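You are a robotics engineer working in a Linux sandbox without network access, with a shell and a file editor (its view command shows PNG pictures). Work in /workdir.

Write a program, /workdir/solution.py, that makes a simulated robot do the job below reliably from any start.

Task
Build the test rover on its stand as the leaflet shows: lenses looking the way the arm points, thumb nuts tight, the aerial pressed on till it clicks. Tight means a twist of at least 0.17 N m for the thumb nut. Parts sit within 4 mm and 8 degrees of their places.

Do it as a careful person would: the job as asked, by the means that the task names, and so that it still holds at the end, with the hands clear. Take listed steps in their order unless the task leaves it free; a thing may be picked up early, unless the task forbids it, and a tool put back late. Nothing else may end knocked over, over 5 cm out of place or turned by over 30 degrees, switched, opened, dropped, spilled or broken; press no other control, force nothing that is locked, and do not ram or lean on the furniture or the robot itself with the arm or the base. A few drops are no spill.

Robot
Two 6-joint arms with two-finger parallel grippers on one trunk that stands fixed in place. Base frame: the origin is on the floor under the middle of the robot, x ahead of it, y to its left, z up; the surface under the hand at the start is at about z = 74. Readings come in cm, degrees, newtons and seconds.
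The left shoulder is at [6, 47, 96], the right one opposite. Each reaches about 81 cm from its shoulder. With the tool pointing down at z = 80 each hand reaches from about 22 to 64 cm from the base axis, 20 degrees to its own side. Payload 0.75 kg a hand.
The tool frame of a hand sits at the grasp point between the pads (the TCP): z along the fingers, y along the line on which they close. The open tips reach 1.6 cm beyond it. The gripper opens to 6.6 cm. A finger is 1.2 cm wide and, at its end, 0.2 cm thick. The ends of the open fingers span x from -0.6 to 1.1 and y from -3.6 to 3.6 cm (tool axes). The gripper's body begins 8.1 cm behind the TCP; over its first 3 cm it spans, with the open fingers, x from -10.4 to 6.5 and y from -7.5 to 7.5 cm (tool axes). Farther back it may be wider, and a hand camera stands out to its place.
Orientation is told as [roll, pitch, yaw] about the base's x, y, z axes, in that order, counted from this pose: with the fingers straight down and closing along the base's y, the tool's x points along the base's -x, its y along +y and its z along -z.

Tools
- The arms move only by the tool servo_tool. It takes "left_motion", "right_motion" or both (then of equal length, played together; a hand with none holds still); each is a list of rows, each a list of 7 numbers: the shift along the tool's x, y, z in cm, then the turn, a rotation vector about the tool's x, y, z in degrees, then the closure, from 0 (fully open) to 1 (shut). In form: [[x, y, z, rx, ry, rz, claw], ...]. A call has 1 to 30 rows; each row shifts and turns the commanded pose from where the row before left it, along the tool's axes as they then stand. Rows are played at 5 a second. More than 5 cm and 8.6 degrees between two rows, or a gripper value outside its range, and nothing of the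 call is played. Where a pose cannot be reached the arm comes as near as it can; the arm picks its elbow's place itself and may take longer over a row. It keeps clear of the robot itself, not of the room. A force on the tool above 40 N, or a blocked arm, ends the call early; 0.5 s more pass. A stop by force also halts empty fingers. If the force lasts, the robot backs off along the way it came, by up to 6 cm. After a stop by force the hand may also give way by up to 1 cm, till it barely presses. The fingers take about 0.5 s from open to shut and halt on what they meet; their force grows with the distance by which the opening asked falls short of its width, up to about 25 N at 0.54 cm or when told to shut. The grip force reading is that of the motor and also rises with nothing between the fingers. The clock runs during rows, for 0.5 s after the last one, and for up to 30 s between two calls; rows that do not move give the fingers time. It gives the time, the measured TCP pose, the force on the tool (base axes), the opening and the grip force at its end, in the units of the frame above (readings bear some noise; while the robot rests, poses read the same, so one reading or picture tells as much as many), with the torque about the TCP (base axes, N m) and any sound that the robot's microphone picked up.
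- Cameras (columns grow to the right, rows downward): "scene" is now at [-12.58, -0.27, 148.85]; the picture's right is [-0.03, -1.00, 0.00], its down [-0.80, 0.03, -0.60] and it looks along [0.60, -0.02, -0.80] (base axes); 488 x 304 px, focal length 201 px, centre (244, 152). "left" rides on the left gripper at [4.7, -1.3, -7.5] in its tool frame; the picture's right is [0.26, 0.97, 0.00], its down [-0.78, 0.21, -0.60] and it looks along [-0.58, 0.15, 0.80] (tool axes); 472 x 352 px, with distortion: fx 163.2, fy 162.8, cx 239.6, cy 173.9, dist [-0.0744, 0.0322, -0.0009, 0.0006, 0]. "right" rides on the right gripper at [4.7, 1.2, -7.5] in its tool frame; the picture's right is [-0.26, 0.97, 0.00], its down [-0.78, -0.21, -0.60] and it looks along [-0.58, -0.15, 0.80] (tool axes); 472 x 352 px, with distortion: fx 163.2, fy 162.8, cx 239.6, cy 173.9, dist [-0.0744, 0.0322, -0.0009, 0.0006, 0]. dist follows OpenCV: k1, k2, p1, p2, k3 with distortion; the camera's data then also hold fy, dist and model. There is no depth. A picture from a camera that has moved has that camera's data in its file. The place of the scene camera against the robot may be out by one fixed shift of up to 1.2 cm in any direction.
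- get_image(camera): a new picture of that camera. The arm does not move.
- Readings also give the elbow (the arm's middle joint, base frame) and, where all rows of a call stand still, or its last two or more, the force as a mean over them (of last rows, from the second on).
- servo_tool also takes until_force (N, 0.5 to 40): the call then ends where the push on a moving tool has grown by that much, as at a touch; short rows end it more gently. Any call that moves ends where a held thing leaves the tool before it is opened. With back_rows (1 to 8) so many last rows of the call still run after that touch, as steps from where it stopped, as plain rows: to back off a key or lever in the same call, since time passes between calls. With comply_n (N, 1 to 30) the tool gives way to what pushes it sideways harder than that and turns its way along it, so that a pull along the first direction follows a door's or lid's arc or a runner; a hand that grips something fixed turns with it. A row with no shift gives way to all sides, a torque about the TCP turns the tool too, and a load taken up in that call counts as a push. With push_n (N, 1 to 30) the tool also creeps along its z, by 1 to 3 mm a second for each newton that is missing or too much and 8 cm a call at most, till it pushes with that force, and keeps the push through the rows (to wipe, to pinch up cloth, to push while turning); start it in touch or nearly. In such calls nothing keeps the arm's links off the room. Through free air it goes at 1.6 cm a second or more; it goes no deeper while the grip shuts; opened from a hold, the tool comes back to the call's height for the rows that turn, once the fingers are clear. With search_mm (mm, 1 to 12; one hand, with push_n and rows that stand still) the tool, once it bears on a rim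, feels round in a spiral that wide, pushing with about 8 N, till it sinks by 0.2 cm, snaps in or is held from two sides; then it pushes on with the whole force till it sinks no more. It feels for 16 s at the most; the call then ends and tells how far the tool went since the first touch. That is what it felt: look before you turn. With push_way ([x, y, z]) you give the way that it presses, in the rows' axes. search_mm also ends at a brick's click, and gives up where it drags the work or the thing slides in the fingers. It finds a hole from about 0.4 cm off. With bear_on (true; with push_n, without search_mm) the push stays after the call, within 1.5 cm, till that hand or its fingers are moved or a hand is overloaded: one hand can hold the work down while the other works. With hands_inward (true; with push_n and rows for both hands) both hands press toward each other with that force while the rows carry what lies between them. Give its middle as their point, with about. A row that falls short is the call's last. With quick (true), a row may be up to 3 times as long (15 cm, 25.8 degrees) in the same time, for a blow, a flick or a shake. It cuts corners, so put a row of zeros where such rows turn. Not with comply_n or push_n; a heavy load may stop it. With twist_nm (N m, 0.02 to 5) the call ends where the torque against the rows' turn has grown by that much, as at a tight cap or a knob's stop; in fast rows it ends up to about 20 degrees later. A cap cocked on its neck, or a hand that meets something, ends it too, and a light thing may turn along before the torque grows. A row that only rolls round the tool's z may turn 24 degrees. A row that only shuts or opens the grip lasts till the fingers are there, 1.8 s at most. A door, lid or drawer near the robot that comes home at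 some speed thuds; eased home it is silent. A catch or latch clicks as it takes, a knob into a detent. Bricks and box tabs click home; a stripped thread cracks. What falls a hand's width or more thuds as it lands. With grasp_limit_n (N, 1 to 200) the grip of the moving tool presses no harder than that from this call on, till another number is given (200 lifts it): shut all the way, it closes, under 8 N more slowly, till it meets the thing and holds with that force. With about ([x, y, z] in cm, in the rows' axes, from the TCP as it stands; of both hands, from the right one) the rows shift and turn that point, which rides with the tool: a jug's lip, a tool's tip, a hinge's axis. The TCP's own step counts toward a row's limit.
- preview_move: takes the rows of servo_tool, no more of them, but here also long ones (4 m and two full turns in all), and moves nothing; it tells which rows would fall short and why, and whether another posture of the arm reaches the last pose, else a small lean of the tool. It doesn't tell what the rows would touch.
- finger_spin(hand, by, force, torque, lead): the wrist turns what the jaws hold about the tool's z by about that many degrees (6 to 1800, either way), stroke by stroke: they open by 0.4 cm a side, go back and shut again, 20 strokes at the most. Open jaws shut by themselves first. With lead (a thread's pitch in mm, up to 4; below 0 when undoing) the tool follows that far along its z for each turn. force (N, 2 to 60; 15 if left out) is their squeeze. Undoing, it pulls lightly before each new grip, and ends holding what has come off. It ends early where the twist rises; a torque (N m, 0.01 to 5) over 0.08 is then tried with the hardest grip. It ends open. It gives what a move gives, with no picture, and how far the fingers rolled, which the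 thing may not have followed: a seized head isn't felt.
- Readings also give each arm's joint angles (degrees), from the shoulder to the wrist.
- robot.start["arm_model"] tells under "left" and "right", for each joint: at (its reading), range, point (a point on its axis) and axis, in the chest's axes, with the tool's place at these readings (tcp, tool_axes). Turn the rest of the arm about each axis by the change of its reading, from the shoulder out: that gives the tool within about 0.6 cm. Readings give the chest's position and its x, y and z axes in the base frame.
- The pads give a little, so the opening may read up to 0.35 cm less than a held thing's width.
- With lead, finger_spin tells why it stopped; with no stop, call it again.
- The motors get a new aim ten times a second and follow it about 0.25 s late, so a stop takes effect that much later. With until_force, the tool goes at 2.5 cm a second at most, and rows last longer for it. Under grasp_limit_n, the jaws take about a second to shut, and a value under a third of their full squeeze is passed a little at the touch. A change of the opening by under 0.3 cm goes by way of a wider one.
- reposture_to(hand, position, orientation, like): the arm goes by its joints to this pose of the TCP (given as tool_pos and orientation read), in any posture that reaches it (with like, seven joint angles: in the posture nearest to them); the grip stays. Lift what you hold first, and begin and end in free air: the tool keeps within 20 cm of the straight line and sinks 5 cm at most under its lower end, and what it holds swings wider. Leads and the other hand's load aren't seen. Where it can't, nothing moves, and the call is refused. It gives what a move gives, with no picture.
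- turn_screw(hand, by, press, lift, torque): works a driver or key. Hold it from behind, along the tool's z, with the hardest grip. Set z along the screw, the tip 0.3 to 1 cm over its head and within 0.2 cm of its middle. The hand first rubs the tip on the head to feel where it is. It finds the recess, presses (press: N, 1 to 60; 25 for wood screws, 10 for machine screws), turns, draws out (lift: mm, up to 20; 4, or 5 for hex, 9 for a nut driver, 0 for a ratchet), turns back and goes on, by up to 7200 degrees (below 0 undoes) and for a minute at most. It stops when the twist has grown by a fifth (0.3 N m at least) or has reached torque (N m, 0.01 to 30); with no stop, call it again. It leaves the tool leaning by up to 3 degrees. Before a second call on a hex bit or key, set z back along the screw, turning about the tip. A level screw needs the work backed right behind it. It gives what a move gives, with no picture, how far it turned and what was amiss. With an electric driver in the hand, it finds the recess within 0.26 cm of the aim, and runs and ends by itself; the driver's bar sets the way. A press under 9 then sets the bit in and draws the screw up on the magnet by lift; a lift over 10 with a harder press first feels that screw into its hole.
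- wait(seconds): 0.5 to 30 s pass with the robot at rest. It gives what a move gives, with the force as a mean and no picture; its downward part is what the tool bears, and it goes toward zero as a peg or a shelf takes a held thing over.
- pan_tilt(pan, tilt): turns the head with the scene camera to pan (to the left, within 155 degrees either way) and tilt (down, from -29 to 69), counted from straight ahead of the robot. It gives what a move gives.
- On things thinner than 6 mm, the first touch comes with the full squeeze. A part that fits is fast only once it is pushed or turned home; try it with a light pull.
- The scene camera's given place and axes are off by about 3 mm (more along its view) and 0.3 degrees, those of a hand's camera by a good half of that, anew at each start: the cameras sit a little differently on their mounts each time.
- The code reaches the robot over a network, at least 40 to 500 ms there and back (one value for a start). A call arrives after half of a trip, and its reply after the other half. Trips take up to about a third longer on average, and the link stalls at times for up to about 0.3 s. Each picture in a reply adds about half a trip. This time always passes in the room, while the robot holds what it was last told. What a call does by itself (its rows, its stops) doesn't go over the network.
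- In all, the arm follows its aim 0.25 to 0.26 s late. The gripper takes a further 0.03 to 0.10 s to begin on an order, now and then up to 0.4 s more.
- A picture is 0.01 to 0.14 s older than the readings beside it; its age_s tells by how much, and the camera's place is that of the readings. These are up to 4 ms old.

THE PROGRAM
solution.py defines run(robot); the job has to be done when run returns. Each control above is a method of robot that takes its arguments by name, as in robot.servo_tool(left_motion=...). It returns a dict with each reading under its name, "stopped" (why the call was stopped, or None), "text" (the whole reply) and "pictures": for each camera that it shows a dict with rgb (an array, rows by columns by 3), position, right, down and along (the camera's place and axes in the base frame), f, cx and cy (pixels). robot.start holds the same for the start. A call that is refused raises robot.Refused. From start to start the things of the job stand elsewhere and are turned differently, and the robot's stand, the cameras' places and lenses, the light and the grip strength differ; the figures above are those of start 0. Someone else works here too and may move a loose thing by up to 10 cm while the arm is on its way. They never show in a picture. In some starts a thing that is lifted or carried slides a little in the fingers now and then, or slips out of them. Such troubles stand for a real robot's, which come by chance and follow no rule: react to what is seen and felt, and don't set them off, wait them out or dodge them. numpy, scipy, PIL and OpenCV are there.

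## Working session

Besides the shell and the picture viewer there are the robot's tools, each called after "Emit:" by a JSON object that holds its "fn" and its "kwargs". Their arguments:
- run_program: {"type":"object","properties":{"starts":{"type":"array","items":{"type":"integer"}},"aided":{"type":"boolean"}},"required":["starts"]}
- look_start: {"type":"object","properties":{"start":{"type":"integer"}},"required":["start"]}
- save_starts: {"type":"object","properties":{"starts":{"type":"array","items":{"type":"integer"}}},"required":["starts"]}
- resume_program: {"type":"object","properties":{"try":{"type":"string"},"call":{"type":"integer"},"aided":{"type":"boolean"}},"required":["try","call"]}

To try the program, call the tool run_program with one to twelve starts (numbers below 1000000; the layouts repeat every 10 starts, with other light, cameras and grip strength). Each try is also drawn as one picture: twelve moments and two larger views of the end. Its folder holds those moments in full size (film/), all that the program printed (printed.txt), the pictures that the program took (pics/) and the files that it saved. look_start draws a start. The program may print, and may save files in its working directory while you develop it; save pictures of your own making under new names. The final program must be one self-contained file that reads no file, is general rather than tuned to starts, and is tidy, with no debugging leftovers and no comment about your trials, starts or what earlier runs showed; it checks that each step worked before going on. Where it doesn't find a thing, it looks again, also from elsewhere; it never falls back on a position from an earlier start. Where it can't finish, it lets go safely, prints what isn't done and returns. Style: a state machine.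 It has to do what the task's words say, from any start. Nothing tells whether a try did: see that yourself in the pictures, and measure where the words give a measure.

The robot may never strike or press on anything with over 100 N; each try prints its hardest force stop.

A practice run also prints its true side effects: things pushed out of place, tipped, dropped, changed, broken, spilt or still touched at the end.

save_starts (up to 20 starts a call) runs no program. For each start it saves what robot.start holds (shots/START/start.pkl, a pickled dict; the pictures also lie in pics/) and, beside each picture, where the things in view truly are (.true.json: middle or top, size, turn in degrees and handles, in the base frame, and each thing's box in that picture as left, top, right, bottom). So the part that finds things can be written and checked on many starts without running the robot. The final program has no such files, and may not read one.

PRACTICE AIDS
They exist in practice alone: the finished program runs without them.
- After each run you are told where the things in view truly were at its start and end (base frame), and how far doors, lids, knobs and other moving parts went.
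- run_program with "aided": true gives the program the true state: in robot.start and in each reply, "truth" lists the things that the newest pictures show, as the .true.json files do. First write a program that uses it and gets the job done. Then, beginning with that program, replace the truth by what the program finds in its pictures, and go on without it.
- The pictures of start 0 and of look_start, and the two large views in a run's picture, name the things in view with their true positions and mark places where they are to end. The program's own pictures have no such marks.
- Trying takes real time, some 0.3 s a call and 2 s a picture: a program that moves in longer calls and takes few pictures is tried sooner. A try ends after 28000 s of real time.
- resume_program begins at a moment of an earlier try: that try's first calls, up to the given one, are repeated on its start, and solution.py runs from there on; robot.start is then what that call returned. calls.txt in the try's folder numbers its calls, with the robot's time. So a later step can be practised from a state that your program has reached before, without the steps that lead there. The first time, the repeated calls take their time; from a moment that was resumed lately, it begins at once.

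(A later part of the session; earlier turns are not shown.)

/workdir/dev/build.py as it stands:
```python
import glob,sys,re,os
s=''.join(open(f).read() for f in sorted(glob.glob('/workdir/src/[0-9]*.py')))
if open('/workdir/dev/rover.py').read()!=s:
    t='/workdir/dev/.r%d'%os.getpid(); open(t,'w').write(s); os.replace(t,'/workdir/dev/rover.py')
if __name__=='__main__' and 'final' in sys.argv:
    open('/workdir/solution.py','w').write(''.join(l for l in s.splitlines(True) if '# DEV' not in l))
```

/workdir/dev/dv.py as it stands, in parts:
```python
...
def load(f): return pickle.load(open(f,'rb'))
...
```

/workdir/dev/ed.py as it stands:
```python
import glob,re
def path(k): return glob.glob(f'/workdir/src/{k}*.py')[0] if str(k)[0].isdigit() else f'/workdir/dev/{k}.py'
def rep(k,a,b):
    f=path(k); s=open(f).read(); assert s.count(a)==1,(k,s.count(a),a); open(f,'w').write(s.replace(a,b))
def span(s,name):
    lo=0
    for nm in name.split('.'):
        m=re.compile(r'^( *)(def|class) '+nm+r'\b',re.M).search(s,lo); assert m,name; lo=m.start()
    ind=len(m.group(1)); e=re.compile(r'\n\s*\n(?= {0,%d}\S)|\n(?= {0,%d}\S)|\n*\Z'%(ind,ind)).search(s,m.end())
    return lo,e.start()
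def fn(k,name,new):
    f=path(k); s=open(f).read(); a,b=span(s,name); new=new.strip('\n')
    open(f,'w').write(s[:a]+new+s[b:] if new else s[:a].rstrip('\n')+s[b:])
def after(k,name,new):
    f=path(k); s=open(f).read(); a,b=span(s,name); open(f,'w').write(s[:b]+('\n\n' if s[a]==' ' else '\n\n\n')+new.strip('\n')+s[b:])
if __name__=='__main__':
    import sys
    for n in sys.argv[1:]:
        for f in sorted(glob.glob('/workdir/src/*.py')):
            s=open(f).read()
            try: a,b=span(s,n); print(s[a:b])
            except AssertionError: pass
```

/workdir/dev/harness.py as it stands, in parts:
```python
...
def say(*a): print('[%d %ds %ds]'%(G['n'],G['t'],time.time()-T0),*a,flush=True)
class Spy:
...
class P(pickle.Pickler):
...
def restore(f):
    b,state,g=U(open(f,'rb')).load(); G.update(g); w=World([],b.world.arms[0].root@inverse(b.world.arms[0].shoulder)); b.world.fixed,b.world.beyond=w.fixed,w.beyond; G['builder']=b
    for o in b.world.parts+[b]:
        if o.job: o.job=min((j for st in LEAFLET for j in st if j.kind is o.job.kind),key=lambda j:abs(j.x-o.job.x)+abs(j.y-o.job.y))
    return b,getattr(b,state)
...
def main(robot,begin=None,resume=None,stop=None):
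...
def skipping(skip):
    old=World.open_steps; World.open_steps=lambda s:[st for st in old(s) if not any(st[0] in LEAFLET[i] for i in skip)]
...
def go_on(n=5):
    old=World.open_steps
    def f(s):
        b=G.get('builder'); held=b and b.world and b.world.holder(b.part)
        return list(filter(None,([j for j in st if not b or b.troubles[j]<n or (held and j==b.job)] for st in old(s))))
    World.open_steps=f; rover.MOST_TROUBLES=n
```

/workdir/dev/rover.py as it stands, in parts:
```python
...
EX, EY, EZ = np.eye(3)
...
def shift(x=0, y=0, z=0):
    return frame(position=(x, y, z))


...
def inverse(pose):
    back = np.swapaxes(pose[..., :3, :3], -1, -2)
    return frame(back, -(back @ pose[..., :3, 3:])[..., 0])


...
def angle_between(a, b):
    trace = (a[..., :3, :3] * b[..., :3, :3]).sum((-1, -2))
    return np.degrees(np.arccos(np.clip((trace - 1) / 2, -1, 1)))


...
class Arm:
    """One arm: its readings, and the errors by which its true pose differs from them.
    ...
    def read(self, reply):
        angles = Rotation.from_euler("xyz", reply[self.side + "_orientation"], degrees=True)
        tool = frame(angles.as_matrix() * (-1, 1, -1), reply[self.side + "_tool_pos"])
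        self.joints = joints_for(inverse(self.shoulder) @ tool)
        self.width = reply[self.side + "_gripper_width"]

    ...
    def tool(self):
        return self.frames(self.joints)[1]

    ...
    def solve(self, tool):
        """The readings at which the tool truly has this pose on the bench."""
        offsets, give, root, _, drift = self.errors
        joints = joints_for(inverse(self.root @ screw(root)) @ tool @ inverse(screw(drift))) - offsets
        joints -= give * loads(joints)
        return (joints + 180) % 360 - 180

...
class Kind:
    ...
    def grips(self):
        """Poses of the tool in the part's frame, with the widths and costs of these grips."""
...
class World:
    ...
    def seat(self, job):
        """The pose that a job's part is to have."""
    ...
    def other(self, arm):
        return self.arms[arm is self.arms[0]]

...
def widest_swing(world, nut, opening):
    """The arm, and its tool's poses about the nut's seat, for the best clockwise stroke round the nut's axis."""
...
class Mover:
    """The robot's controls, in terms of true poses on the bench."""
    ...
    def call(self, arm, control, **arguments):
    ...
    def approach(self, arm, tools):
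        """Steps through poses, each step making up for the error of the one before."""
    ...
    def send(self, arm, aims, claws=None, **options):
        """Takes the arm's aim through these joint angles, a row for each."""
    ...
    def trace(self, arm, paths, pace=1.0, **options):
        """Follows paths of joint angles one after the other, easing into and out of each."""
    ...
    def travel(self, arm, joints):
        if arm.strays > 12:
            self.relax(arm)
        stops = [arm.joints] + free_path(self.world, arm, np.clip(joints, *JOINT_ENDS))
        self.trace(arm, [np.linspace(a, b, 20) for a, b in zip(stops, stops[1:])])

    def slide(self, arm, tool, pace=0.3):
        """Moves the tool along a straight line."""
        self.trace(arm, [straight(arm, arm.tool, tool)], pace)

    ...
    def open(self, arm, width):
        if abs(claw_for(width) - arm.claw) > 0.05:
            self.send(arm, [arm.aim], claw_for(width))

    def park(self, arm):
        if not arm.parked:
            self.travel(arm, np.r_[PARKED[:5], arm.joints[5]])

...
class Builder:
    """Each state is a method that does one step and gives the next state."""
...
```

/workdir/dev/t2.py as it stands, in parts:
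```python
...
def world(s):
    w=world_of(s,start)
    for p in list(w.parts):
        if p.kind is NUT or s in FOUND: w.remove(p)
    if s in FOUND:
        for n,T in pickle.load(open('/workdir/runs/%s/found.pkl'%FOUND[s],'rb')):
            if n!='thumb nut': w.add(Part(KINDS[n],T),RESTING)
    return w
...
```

View /workdir/tmp/a.png

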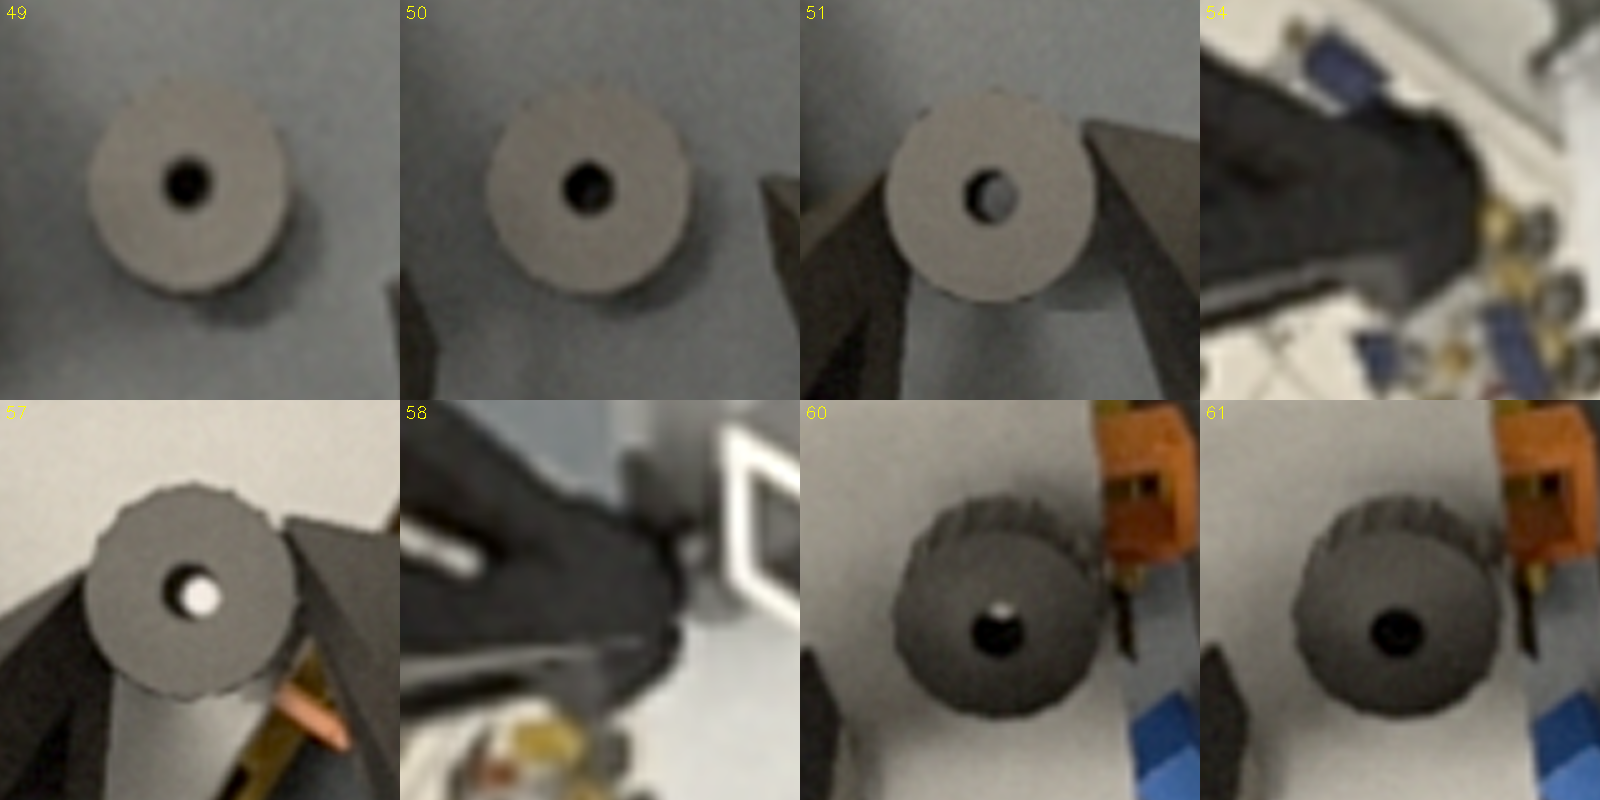

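```bash
cd /workdir/dev; cat > nutx.py <<'E'
from harness import *
def stroke(b,arm,grips,name,pace=1,pre=None,claw=1,**o):
    m=b.mover; tools=shift(*b.world.seat(b.job)[:3,3])@grips
    now=arm.tool.copy(); now[2,3]=tools[0][2,3]+1.8; q=arm.solve(np.array([now,shift(z=1.8)@tools[0]]))
    m.trace(arm,[np.array([arm.joints,q[0]]),np.linspace(q[0],q[1],20)],(0.5,2.5),quick=True)
    m.approach(arm,[shift(z=h)@tools[0] for h in (0.8,0)])
    if claw: m.send(arm,[arm.aim],claw)
    r=m.reply; s=arm.side; M0=r[s+'_moment'][2]; g=r[s+'_grasp_force']; st=False; e0=(inverse(tools[0])@arm.tool)[:3,3]
    try:
        if pre: pre(tools)
        else: m.trace(arm,[arm.solve(tools)],pace,**o)
    except Stopped as x: st=str(x)[:18]
    r=m.reply; a=angle_between(tools[0],arm.tool); e=(inverse(tools[angle_between(tools,arm.tool).argmin()])@arm.tool)[:3,3]; w=arm.width
    if claw: arm.claw=1; m.open(arm,4.2)
    say('X',name,pace,o,'ang %d'%a,st,e0,e,w,'g',g,r[s+'_grasp_force'],'M',M0,r[s+'_moment'][2]); return st
def prepare():
    skipping((1,2,3)); rover.unsteady=lambda w:[]
def first(b):
    m=b.mover; arm,grips=widest_swing(b.world,b.part,4.2); m.park(b.world.other(arm)); m.open(arm,4.2); s=arm.side
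    def look():
        m.slide(arm, shift(z=2) @ arm.tool)
        m.travel(arm,arm.solve(shift(*b.world.seat(b.job)[:3,3]+2*EZ)@grips[0])); b.look(arm)
    m.travel(arm,arm.solve(shift(*b.world.seat(b.job)[:3,3]+2*EZ)@grips[0])); b.look(arm); say('X',len(grips),grips[0,2,2])
    k=len(grips)//2; g=grips[k-4:k+5]
    def steps(tools):
        out=[]
        for i in range(9):
            m.call(arm,'servo_tool',**{s+'_motion':[np.r_[0,0,0,-2*arm.tool[2,:3],1].tolist()]},about=[0.3,0,0.8]); out.append((m.reply[s+'_moment'][2],round(float(angle_between(tools[0],arm.tool)),1)))
        arm.aim,arm.strays=arm.joints,np.inf; say('X steps',out)
    stroke(b,arm,g,'steps',pre=steps)
    for pace in (0.3,1):
        for t in (0.02,0.05,0.08,0.11):
            if not stroke(b,arm,g,'loose',pace,twist_nm=t): break
    for i in range(int(2600/6/len(grips))+2):
        if stroke(b,arm,grips,'free',1,twist_nm=0.13) and i*6*len(grips)>1500: break
    look()
    P(open('ck_%04d_x.pkl'%G['n'],'wb')).dump((b,'tighten',{k:G[k] for k in('n','pic','B')}))
    def ladder(g,name,pace,ts=(0.14,0.17,0.20,0.24,0.28,0.33),**o):
        for t in ts:
            if not stroke(b,arm,g,name,pace,twist_nm=t,**o): break
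        look()
    ladder(g,'slow',0.3,(0.08,0.11,0.14,0.17,0.20,0.24,0.28))
    stroke(b,arm,g,'steps',pre=steps); look()
    ladder(g,'pace1',1)
    ladder(shift(z=-0.35)@g,'deep',1)
    ladder(grips[k-8:k+9],'quick',2.9,(0.17,0.24,0.33,0.42),quick=True)
    for t in (0.12,0.17,0.25):
        def spin(tools):
            try: m.call(arm,'finger_spin',hand=arm.side,by=60,force=60,torque=t,lead=0.8)
            finally: arm.aim,arm.strays=arm.joints,np.inf
        stroke(b,arm,grips[k:k+9],'spin',pre=spin)
    look()
    for t in (0.05,0.1,0.17,0.24):
        if not stroke(b,arm,grips[k-8:k+9],'air',2.9,claw=0,twist_nm=t,quick=True): break
    return None
E
cat > ../solution.py <<'E'
import sys; sys.path.insert(0,'/workdir/dev')
from nutx import *
def run(robot):
    go_on(4); G['most']=0; G['until']=3600
    prepare(); Builder.tighten=first
    main(robot,None,'/workdir/runs/044_start160/ck_0179_tighten.pkl')
E
cat > t4.py <<'E'
from harness import *
b,_=restore('/workdir/runs/044_start160/ck_0179_tighten.pkl')
arm,g=widest_swing(b.world,b.part,4.2); print(arm.side,len(g),g[0,2,2])
E
./py t4.py; ./py build.py; sed -n 178,182p ../runs/044_start160/calls.txt | cut -c1-150
```

```text
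right 46 -0.9999999999999999
178 312.0 s servo_tool
179 312.4 s get_image
180 319.9 s servo_tool
181 323.7 s servo_tool
182 323.9 s get_image
```

Emit:
{"fn": "resume_program", "kwargs": {"try": "044_start160", "call": 179}}

```text
start 160: the program ran to its end; ended at 324 s after 3 calls; force stops 0; side effects: none; picture: runs/045_start160/film.png
truly, at the start (base frame, cm): rover chassis middle [41.9, 15.0, 78.1], turned -90.0 degrees; wheel leg middle [66.8, 22.6, 79.9], turned -7.0 degrees; wheel leg middle [56.8, 15.7, 80.4], turned -90.0 degrees; wheel leg middle [50.5, 5.3, 78.9], turned -174.0 degrees; wheel leg middle [53.5, 33.0, 78.8], turned -22.0 degrees; wheel leg middle [63.2, 15.7, 80.4], turned 90.0 degrees; wheel leg middle [63.2, 7.7, 80.4], turned 90.0 degrees; rover battery middle [44.5, -26.9, 76.5], turned -56.0 degrees; rover computer middle [38.3, -52.0, 76.5], turned 82.0 degrees; rover deck middle [60.5, -50.3, 76.3], turned -90.0 degrees; solar wing middle [47.3, -40.8, 76.7], turned -90.0 degrees; solar wing middle [47.3, -55.3, 76.7], turned -90.0 degrees; camera mast middle [39.0, -0.3, 80.8], turned -90.0 degrees; camera head middle [34.1, -10.0, 76.7], turned 167.0 degrees; dish aerial middle [32.3, -20.4, 76.3], turned -112.0 degrees; coring arm middle [35.8, -32.2, 75.9], turned 116.0 degrees
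truly, at the end (base frame, cm): rover chassis middle [55.6, -17.5, 82.6], turned -90.0 degrees; wheel leg middle [66.8, 22.6, 79.9], turned -7.0 degrees; wheel leg middle [56.8, 15.7, 80.4], turned -90.0 degrees; wheel leg middle [46.9, 4.5, 77.4], turned 13.0 degrees; wheel leg middle [53.5, 33.0, 78.8], turned -22.0 degrees; wheel leg middle [63.2, 15.7, 80.4], turned 90.0 degrees; wheel leg middle [63.2, 7.7, 80.4], turned 90.0 degrees; rover battery middle [44.5, -26.9, 76.5], turned -56.0 degrees; rover computer middle [38.3, -52.0, 76.5], turned 82.0 degrees; rover deck middle [55.6, -16.8, 85.3], turned -90.0 degrees; solar wing middle [47.3, -40.8, 76.7], turned -90.0 degrees; solar wing middle [47.3, -55.3, 76.7], turned -90.0 degrees; camera mast middle [39.0, -0.3, 80.8], turned -90.0 degrees; camera head middle [34.1, -10.0, 76.7], turned 167.0 degrees; dish aerial middle [32.3, -20.4, 76.3], turned -112.0 degrees; coring arm middle [35.8, -32.2, 75.9], turned 121.0 degrees
```

```bash
cd /workdir/dev; cut -c1-250 ../runs/045_start160/printed.txt | head -40
```

```text
[179 0s 303s] TIGHTEN thumb nut  (8.6, 0)
[181 323s 313s]     travel right [  26   43   57   -6   81 -163] dq [-0.15 -0.35  0.37 -0.17 -0.15  0.1 ]
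                                      ~~~~~~^^^^^
  File "/workdir/dev/rover.py", line 2543, in look
    return self.backing(self.mover.look(arm))
                        ~~~~~~~~~~~~~~~^^^^^
  File "/workdir/dev/rover.py", line 2036, in look
    return self.world.observe(arm, self.world.view_from(arm, picture))
           ~~~~~~~~~~~~~~~~~~^^^^^^^^^^^^^^^^^^^^^^^^^^^^^^^^^^^^^^^^^
  File "/workdir/dev/harness.py", line 32, in <lambda>
    old=getattr(cls,name); setattr(cls,name,lambda s,*a,**k:f(old,s,*a,**k))
                                                            ~^^^^^^^^^^^^^^
  File "/workdir/dev/harness.py", line 77, in _
    b=G.get('builder'); part=b and b.part; p0=view.pose; q0=part and part.pose; c=old(s,arm,view); G['pic']+=1
                                                                                  ~~~^^^^^^^^^^^^
  File "/workdir/dev/rover.py", line 1228, in observe
    doubt = (self.doubt + self.together([self.stand] + self.fitted, stand * SHOVED)
                          ~~~~~~~~~~~~~^^^^^^^^^^^^^^^^^^^^^^^^^^^^^^^^^^^^^^^^^^^^
  File "/workdir/dev/rover.py", line 1153, in together
    gearing, pivot = np.zeros((len(self.doubt), 6)), bodies[0].centre if pivot is None else pivot
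                                                     ^^^^^^^^^^^^^^^^
  File "/workdir/dev/rover.py", line 309, in centre
    return carry(self.pose, self.shape.middle)
                            ^^^^^^^^^^^^^^^^^
AttributeError: 'NoneType' object has no attribute 'middle'

[182 323s 314s] END cpu 1
                                                                                                                                                                                                                                                          
```

```bash
cd /workdir/dev; ./py ed.py World.__init__; grep -n "def ck" -A14 ck.py
```

```text
    def __init__(self, arms, base):
        self.fixed = [Body(model.__name__, Shape(model()), np.eye(4))
                      for model in (table_model, stand_model, rack_model, holders_model)]
        self.stand, self.arms, self.parts, self.beyond = self.fixed[1], arms, [], []
        self.slots, self.doubt = {}, np.zeros((0, 0))
        self.place(base)
        self.restart(self.stand, SHOVED / 400)
        for arm in arms:
            self.restart(arm, arm.DOUBT)
3:def ck(r,n):
4-    n,k=n if isinstance(n,tuple) else (n,'')
5-    f=sorted(f for f in glob.glob(rundir(r)+'/ck_*_%s*'%k) if int(f.split('ck_')[-1][:4])<=n)[-1]; return H.restore(f)[0]
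6-def near(b,arm,q=None,width=None,k=3):
7-    c,r=arm.balls(arm.joints if q is None else q,width or arm.width); T=arm.frames(arm.joints if q is None else q)[1]; out=[]
8-    for o in b.world.obstacles():
9-        g=clearance([o],c[:,None],r[:,None],9); i=g.argmin(); out.append((round(float(g[i]),2),o.name,carry(inverse(T),c[i]).round(1).tolist(),carry(inverse(o.pose),c[i]).round(1).tolist()))
10-    return sorted(out)[:k]
11-def why(w,p,k=8,pose=None):
12-    P=Planner(w,p); out=[]; pose=p.pose if pose is None else pose
13-    for side,arm in enumerate(w.arms):
14-        c=P.guess(arm,Station(HERE,pose,0))
15-        for g in np.flatnonzero(np.isfinite(c)):
16-            T=pose@P.grips[g]@frame(position=np.outer((0,-2,-4,-6),EZ)); gaps=[(round(float(hand_gaps([o],T,min(P.widths[g]+PLAY,6.6)).min()),2),o.name[:8]) for o in P.bodies]
17-            out.append((min(gaps),arm.side[0],'w',float(P.widths[g]),'tilt %.0f'%np.degrees(np.arccos(-T[0,2,2])),'roll %.2f'%T[0,2,1],P.grips[g][:3,3].round(1).tolist(),'%.1f+%.1f'%(c[g],P.grip_costs[g])))
```

```bash
cd /workdir/dev; python3 - <<'E'
s=open('harness.py').read()
s=s.replace("b.world.fixed,b.world.beyond=w.fixed,w.beyond; G['builder']=b","b.world.beyond=w.beyond; G['builder']=b\n    for o,n in zip(b.world.fixed,w.fixed): o.shape=n.shape")
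open('harness.py','w').write(s)
E
cat > t4.py <<'E'
from nutx import *
import pickle
d=pickle.load(open('/workdir/runs/044_start160/p060.pkl','rb'))
class Fake:
    Refused=KeyError
    def __init__(s): s.start=None
    def __getattr__(s,k):
        def f(**a):
            r=dict(s.rep); r['pictures']={'right':d['pic'],'left':d['pic']}; r['stopped']=None; r['text']=''
            return r
        return f
fk=Fake(); G['robot']=Spy(fk)
b,_=restore('/workdir/runs/044_start160/ck_0179_tighten.pkl'); fk.rep=b.mover.reply
def rd(s,r): s.joints=s.aim
Arm.read=rd
Mover.approach=lambda s,a,t:None
os.chdir('/workdir/tmp'); first(b)
E
./py t4.py | cut -c1-200 | tail -40
```

```text
[182 312s 0s] X 46 -0.9999999999999999
[193 312s 0s] X steps [(0.02, 1.5), (0.02, 1.5), (0.02, 1.5), (0.02, 1.5), (0.02, 1.5), (0.02, 1.5), (0.02, 1.5), (0.02, 1.5), (0.02, 1.5)]
[194 312s 0s] X steps 1 {} ang 1 False [-0.37 -0.25 -3.04] [-0.37 -0.25 -3.04] 4.24 g 0.1 0.1 M 0.02 0.02
[198 312s 0s] X loose 0.3 {'twist_nm': 0.02} ang 48 False [-0.18 -0.43 -3.29] [-0.48 -0.21 -1.57] 4.24 g 0.1 0.1 M 0.02 0.02
[202 312s 0s] X loose 1 {'twist_nm': 0.02} ang 48 False [-0.44 -0.19 -3.31] [-0.48 -0.21 -1.57] 4.24 g 0.1 0.1 M 0.02 0.02
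[207 312s 0s] X free 1 {'twist_nm': 0.13} ang 89 False [ 0.08 -0.23 -3.68] [-0.09  0.43 -1.92] 4.24 g 0.1 0.1 M 0.02 0.02
[212 312s 0s] X free 1 {'twist_nm': 0.13} ang 89 False [ 0.36 -0.32 -3.05] [-0.09  0.43 -1.92] 4.24 g 0.1 0.1 M 0.02 0.02
[217 312s 0s] X free 1 {'twist_nm': 0.13} ang 89 False [ 0.36 -0.32 -3.05] [-0.09  0.43 -1.92] 4.24 g 0.1 0.1 M 0.02 0.02
[222 312s 0s] X free 1 {'twist_nm': 0.13} ang 89 False [ 0.36 -0.32 -3.05] [-0.09  0.43 -1.92] 4.24 g 0.1 0.1 M 0.02 0.02
[227 312s 0s] X free 1 {'twist_nm': 0.13} ang 89 False [ 0.36 -0.32 -3.05] [-0.09  0.43 -1.92] 4.24 g 0.1 0.1 M 0.02 0.02
[232 312s 0s] X free 1 {'twist_nm': 0.13} ang 89 False [ 0.36 -0.32 -3.05] [-0.09  0.43 -1.92] 4.24 g 0.1 0.1 M 0.02 0.02
[237 312s 0s] X free 1 {'twist_nm': 0.13} ang 89 False [ 0.36 -0.32 -3.05] [-0.09  0.43 -1.92] 4.24 g 0.1 0.1 M 0.02 0.02
[242 312s 0s] X free 1 {'twist_nm': 0.13} ang 89 False [ 0.36 -0.32 -3.05] [-0.09  0.43 -1.92] 4.24 g 0.1 0.1 M 0.02 0.02
[247 312s 0s] X free 1 {'twist_nm': 0.13} ang 89 False [ 0.36 -0.32 -3.05] [-0.09  0.43 -1.92] 4.24 g 0.1 0.1 M 0.02 0.02
[252 312s 0s] X free 1 {'twist_nm': 0.13} ang 89 False [ 0.36 -0.32 -3.05] [-0.09  0.43 -1.92] 4.24 g 0.1 0.1 M 0.02 0.02
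[257 312s 0s] X free 1 {'twist_nm': 0.13} ang 89 False [ 0.36 -0.32 -3.05] [-0.09  0.43 -1.92] 4.24 g 0.1 0.1 M 0.02 0.02
[261 312s 0s]     travel right [  26   43   57   -6   81 -163] dq [ 0.   -0.7  -0.   -0.07  0.01  0.  ]
[262 312s 1s]     look 61 right 0.86 cam 0.0 0.01 0.88/77 moved [ 0.1  -0.1  -0.   -0.01  0.   -0.01] 
[266 312s 1s] X slow 0.3 {'twist_nm': 0.08} ang 48 False [-0.37 -0.25 -3.04] [-0.47 -0.21 -1.57] 4.24 g 0.1 0.1 M 0.02 0.02
[268 312s 1s]     travel right [  26   43   57   -6   81 -163] dq [ 0.2  -0.7   0.    0.07 -0.24 -0.25]
[269 312s 1s]     look 62 right 0.86 cam 0.0 0.01 0.88/77 moved [ 0.1  -0.   -0.   -0.01  0.   -0.01] 
[280 312s 1s] X steps [(0.02, 1.5), (0.02, 1.5), (0.02, 1.5), (0.02, 1.5), (0.02, 1.5), (0.02, 1.5), (0.02, 1.5), (0.02, 1.5), (0.02, 1.5)]
[281 312s 1s] X steps 1 {} ang 1 False [-0.36 -0.26 -3.05] [-0.36 -0.26 -3.05] 4.24 g 0.1 0.1 M 0.02 0.02
[284 312s 1s]     travel right [  26   43   57   -6   81 -163] dq [-0.2  -0.7   0.    0.09 -0.24 -0.25]
[285 312s 1s]     look 63 right 0.86 cam 0.0 0.01 0.88/77 moved [ 0.1  -0.   -0.   -0.01  0.   -0.01] 
[289 312s 1s] X pace1 1 {'twist_nm': 0.14} ang 48 False [-0.36 -0.26 -3.05] [-0.47 -0.22 -1.58] 4.24 g 0.1 0.1 M 0.02 0.02
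[291 312s 1s]     travel right [  26   43   57   -6   81 -163] dq [ 0.2  -0.7   0.    0.07 -0.24 -0.25]
[292 312s 1s]     look 64 right 0.86 cam 0.0 0.00 0.88/77 moved [ 0.1 -0.  -0.  -0.   0.  -0. ] 
[296 312s 1s] X deep 1 {'twist_nm': 0.14} ang 48 False [-0.37 -0.26 -3.05] [-0.48 -0.22 -1.58] 4.24 g 0.1 0.1 M 0.02 0.02
[298 312s 1s]     travel right [  26   43   57   -6   81 -163] dq [ 0.2  -0.7   0.    0.07 -0.24 -0.25]
[299 312s 2s]     look 65 right 0.86 cam 0.0 0.00 0.88/77 moved [ 0.1  0.  -0.  -0.   0.  -0. ] 
[303 312s 2s] X quick 2.9 {'twist_nm': 0.17, 'quick': True} ang 96 False [-0.24 -0.39 -3.1 ] [-0.46 -0.07 -1.59] 4.24 g 0.1 0.1 M 0.02 0.02
[306 312s 2s]     travel right [  26   43   57   -6   81 -163] dq [ 0.2  -0.7   0.    0.08 -0.24 -0.25]
[307 312s 2s]     look 66 right 0.87 cam 0.0 0.01 0.88/77 moved [ 0.1 -0.  -0.  -0.   0.  -0. ] 
[311 312s 2s] X spin 1 {} ang 1 False [-0.42 -0.11 -3.04] [-0.42 -0.11 -3.04] 4.24 g 0.1 0.1 M 0.02 0.02
[315 312s 2s] X spin 1 {} ang 1 False [-0.34 -0.3  -3.3 ] [-0.34 -0.3  -3.3 ] 4.24 g 0.1 0.1 M 0.02 0.02
[319 312s 2s] X spin 1 {} ang 1 False [-0.45 -0.09 -3.15] [-0.45 -0.09 -3.15] 4.24 g 0.1 0.1 M 0.02 0.02
[322 312s 2s]     travel right [  26   43   57   -6   81 -163] dq [-0.17 -0.7   0.    0.09 -0.24 -0.25]
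[323 312s 2s]     look 67 right 0.87 cam 0.0 0.01 0.89/77 moved [ 0.1 -0.  -0.  -0.   0.   0. ] 
[325 312s 2s] X air 2.9 {'twist_nm': 0.05, 'quick': True} ang 96 False [-0.24 -0.39 -3.11] [-0.46 -0.08 -1.58] 4.24 g 0.1 0.1 M 0.02 0.02
```

Emit:
{"fn": "resume_program", "kwargs": {"try": "044_start160", "call": 179}}

```text
start 160: the program ran to its end; ended at 822 s after 207 calls; force stops 0; side effects: none; picture: runs/046_start160/film.png
truly, at the start (base frame, cm): rover chassis middle [41.9, 15.0, 78.1], turned -90.0 degrees; wheel leg middle [66.8, 22.6, 79.9], turned -7.0 degrees; wheel leg middle [56.8, 15.7, 80.4], turned -90.0 degrees; wheel leg middle [50.5, 5.3, 78.9], turned -174.0 degrees; wheel leg middle [53.5, 33.0, 78.8], turned -22.0 degrees; wheel leg middle [63.2, 15.7, 80.4], turned 90.0 degrees; wheel leg middle [63.2, 7.7, 80.4], turned 90.0 degrees; rover battery middle [44.5, -26.9, 76.5], turned -56.0 degrees; rover computer middle [38.3, -52.0, 76.5], turned 82.0 degrees; rover deck middle [60.5, -50.3, 76.3], turned -90.0 degrees; solar wing middle [47.3, -40.8, 76.7], turned -90.0 degrees; solar wing middle [47.3, -55.3, 76.7], turned -90.0 degrees; camera mast middle [39.0, -0.3, 80.8], turned -90.0 degrees; camera head middle [34.1, -10.0, 76.7], turned 167.0 degrees; dish aerial middle [32.3, -20.4, 76.3], turned -112.0 degrees; coring arm middle [35.8, -32.2, 75.9], turned 116.0 degrees
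truly, at the end (base frame, cm): rover chassis middle [55.6, -17.5, 82.6], turned -90.0 degrees; wheel leg middle [66.7, 22.6, 79.8], turned -7.0 degrees; wheel leg middle [56.8, 15.7, 80.4], turned -90.0 degrees; wheel leg middle [46.9, 4.5, 77.4], turned 13.0 degrees; wheel leg middle [53.5, 33.0, 78.8], turned -22.0 degrees; wheel leg middle [63.2, 15.7, 80.4], turned 90.0 degrees; wheel leg middle [63.2, 7.7, 80.4], turned 90.0 degrees; rover battery middle [44.5, -26.9, 76.5], turned -56.0 degrees; rover computer middle [38.3, -52.0, 76.5], turned 82.0 degrees; rover deck middle [55.5, -16.8, 85.3], turned -90.0 degrees; solar wing middle [47.3, -40.8, 76.7], turned -90.0 degrees; solar wing middle [47.3, -55.3, 76.7], turned -90.0 degrees; camera mast middle [39.0, -0.3, 80.8], turned -90.0 degrees; camera head middle [34.1, -10.0, 76.7], turned 167.0 degrees; dish aerial middle [32.3, -20.4, 76.3], turned -112.0 degrees; coring arm middle [35.8, -32.2, 75.9], turned 117.0 degrees
```

```bash
cd /workdir/dev; grep " X \|TEXT\|look" ../runs/046_start160/printed.txt | cut -c1-220
```

```text
[182 323s 14s]     look 60 right 0.86 cam 0.1 0.12 0.89/78 moved [ 0.1 -0.6 -0.  -0.   0.  -0. ] 
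[182 323s 14s] X 46 -0.9999999999999999
[195 338s 50s] X steps [(0.07, 2.1), (0.07, 4.1), (0.02, 5.9), (0.06, 7.8), (0.03, 9.8), (0.07, 11.8), (0.06, 13.6), (0.11, 15.7), (0.11, 17.6)]
[196 339s 52s] X steps 1 {} ang 17 False [0.04 0.11 0.17] [0.13 0.15 0.17] 2.35 g 22.0 21.8 M 0.03 0.11
[202 354s 90s] X loose 0.3 {'twist_nm': 0.02} ang 47 False [-0.01  0.04  0.09] [ 0.12  0.11 -0.02] 2.4 g 22.4 22.2 M -0.09 0.13
[208 364s 113s] X loose 1 {'twist_nm': 0.02} ang 47 False [ 0.04  0.03 -0.25] [ 0.11  0.05 -0.23] 2.35 g 22.0 21.8 M -0.1 0.14
[215 383s 164s] X free 1 {'twist_nm': 0.13} ang 90 False [-0.16  0.01  0.16] [-0.04 -0.09  0.23] 2.38 g 22.1 21.7 M -0.05 0.09
[222 402s 213s] X free 1 {'twist_nm': 0.13} ang 90 False [-0.04  0.02 -0.  ] [ 0.15 -0.04  0.07] 2.4 g 21.6 22.2 M 0.05 0.12
[229 424s 274s] X free 1 {'twist_nm': 0.13} ang 90 False [-0.01 -0.01  0.12] [-0.   -0.08  0.19] 2.35 g 22.1 22.5 M 0.03 0.08
[236 444s 336s] X free 1 {'twist_nm': 0.13} ang 90 False [ 0.06 -0.02 -0.29] [ 0.2  -0.02 -0.19] 2.35 g 21.9 21.4 M -0.09 0.11
[243 463s 385s] X free 1 {'twist_nm': 0.13} ang 90 False [-0.   -0.03  0.01] [ 0.02 -0.06  0.1 ] 2.35 g 22.5 22.3 M 0.06 0.07
[250 482s 437s] X free 1 {'twist_nm': 0.13} ang 90 False [-0.02  0.01  0.07] [ 0.08 -0.11  0.13] 2.35 g 21.9 21.7 M 0.07 0.08
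[257 504s 501s] X free 1 {'twist_nm': 0.13} ang 90 False [-0.08 -0.    0.17] [ 0.04 -0.08  0.23] 2.35 g 21.7 22.1 M -0.08 0.09
[264 522s 549s] X free 1 {'twist_nm': 0.13} ang 117 stopped in row 3 ( [-0.01 -0.01  0.09] [-0.06 -0.14  0.13] 2.35 g 21.9 22.2 M -0.01 -0.16
[269 533s 560s]     look 61 right 0.79 cam 0.1 0.08 0.54/78 moved [ 0.2   0.9  -0.4  -0.02 -0.02 -0.06] 
[275 542s 576s] X slow 0.3 {'twist_nm': 0.08} ang 3 stopped in row 4 ( [0.08 0.01 0.06] [0.04 0.01 0.05] 2.35 g 22.2 22.0 M -0.08 -0.31
[281 549s 592s] X slow 0.3 {'twist_nm': 0.11} ang 8 stopped in row 5 ( [0.07 0.02 0.14] [0.13 0.12 0.1 ] 2.35 g 22.2 22.1 M 0.0 -0.12
[287 562s 619s] X slow 0.3 {'twist_nm': 0.14} ang 47 False [0.06 0.12 0.26] [0.09 0.12 0.22] 2.4 g 21.5 22.2 M 0.02 0.22
[290 570s 626s]     look 62 right 0.81 cam 0.1 0.05 0.66/77 moved [-0.2   0.1  -0.   -0.02 -0.01 -0.06] 
[303 584s 654s] X steps [(0.05, 1.6), (0.11, 3.0), (0.2, 4.8), (0.21, 7.1), (0.28, 8.7), (0.33, 11.0), (0.29, 12.9), (0.23, 14.9), (0.23, 17.0)]
[304 585s 656s] X steps 1 {} ang 17 False [-0.05  0.07  0.08] [0.   0.12 0.14] 2.4 g 21.6 21.5 M -0.08 0.23
[308 593s 664s]     look 63 right 0.81 cam 0.1 0.02 0.68/77 moved [-0.3  -0.1  -0.   -0.02 -0.   -0.06] 
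[314 602s 677s] X pace1 1 {'twist_nm': 0.14} ang 10 stopped in row 4 ( [0.06 0.02 0.12] [0.13 0.08 0.1 ] 2.38 g 22.5 21.8 M -0.07 -0.17
[320 610s 692s] X pace1 1 {'twist_nm': 0.17} ang 47 False [0.12 0.03 0.1 ] [0.13 0.08 0.08] 2.4 g 22.7 22.3 M 0.09 0.28
[323 618s 700s]     look 64 right 0.83 cam 0.0 0.01 0.76/77 moved [-0.1  -0.   -0.1  -0.02 -0.   -0.06] 
[329 626s 714s] X deep 1 {'twist_nm': 0.14} ang 11 stopped in row 4 ( [0.02 0.1  0.13] [0.1  0.08 0.12] 2.35 g 21.4 21.8 M -0.06 -0.13
[335 634s 728s] X deep 1 {'twist_nm': 0.17} ang 12 stopped in row 3 ( [-0.01  0.05  0.15] [-0.03  0.03  0.16] 2.35 g 21.4 21.6 M -0.01 -0.1
[341 644s 748s] X deep 1 {'twist_nm': 0.2} ang 47 False [-0.03  0.01  0.09] [0.08 0.07 0.02] 2.38 g 22.1 22.6 M -0.08 0.23
[344 651s 756s]     look 65 right 0.84 cam 0.0 0.03 0.77/75 moved [-0.1  -0.1  -0.1  -0.02 -0.   -0.04] 
[350 660s 773s] X quick 2.9 {'twist_nm': 0.17, 'quick': True} ang 8 stopped in row 3 ( [ 0.02 -0.01  0.11] [0.02 0.04 0.09] 2.4 g 22.3 21.9 M -0.11 -0.08
[356 669s 796s] X quick 2.9 {'twist_nm': 0.24, 'quick': True} ang 95 False [ 0.   -0.02  0.04] [ 0.07  0.05 -0.07] 2.35 g 22.2 22.2 M 0.13 0.26
[359 677s 805s]     look 66 right 0.84 cam 0.0 0.02 0.83/76 moved [-0.2  -0.1  -0.   -0.01 -0.   -0.04] 
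[364 701s 851s] TEXT ['fingers rolled: 13.0', 'strokes: 2', 'stopped: the twist at the wrist rose to the torque asked for']
[365 702s 852s] X spin 1 {} ang 40 the twist at the w [0.15 0.05 0.23] [ 0.47 -0.    0.22] 5.75 g 22.5 0.0 M -0.09 -0.07
[370 775s 971s] TEXT ['fingers rolled: 20.0', 'strokes: 3']
[371 776s 975s] X spin 1 {} ang 129 False [0.11 0.05 0.29] [-0.16 -0.27  0.62] 6.59 g 22.3 0.1 M 0.08 0.04
[376 803s 1031s] TEXT ['fingers rolled: 55.0', 'strokes: 2', 'stopped: the twist at the wrist rose to the torque asked for']
[377 804s 1032s] X spin 1 {} ang 75 the twist at the w [0.04 0.02 0.11] [ 0.62  0.4  -0.05] 5.83 g 22.0 0.1 M -0.1 0.07
[382 814s 1041s]     look 67 right 0.83 cam 0.1 0.12 0.74/77 moved [-0.   -0.   -0.   -0.   -0.   -0.03] 
[386 822s 1047s] X air 2.9 {'twist_nm': 0.05, 'quick': True} ang 95 False [0.01 0.   0.  ] [ 0.01  0.02 -0.14] 4.21 g 0.1 0.0 M -0.05 0.08
```

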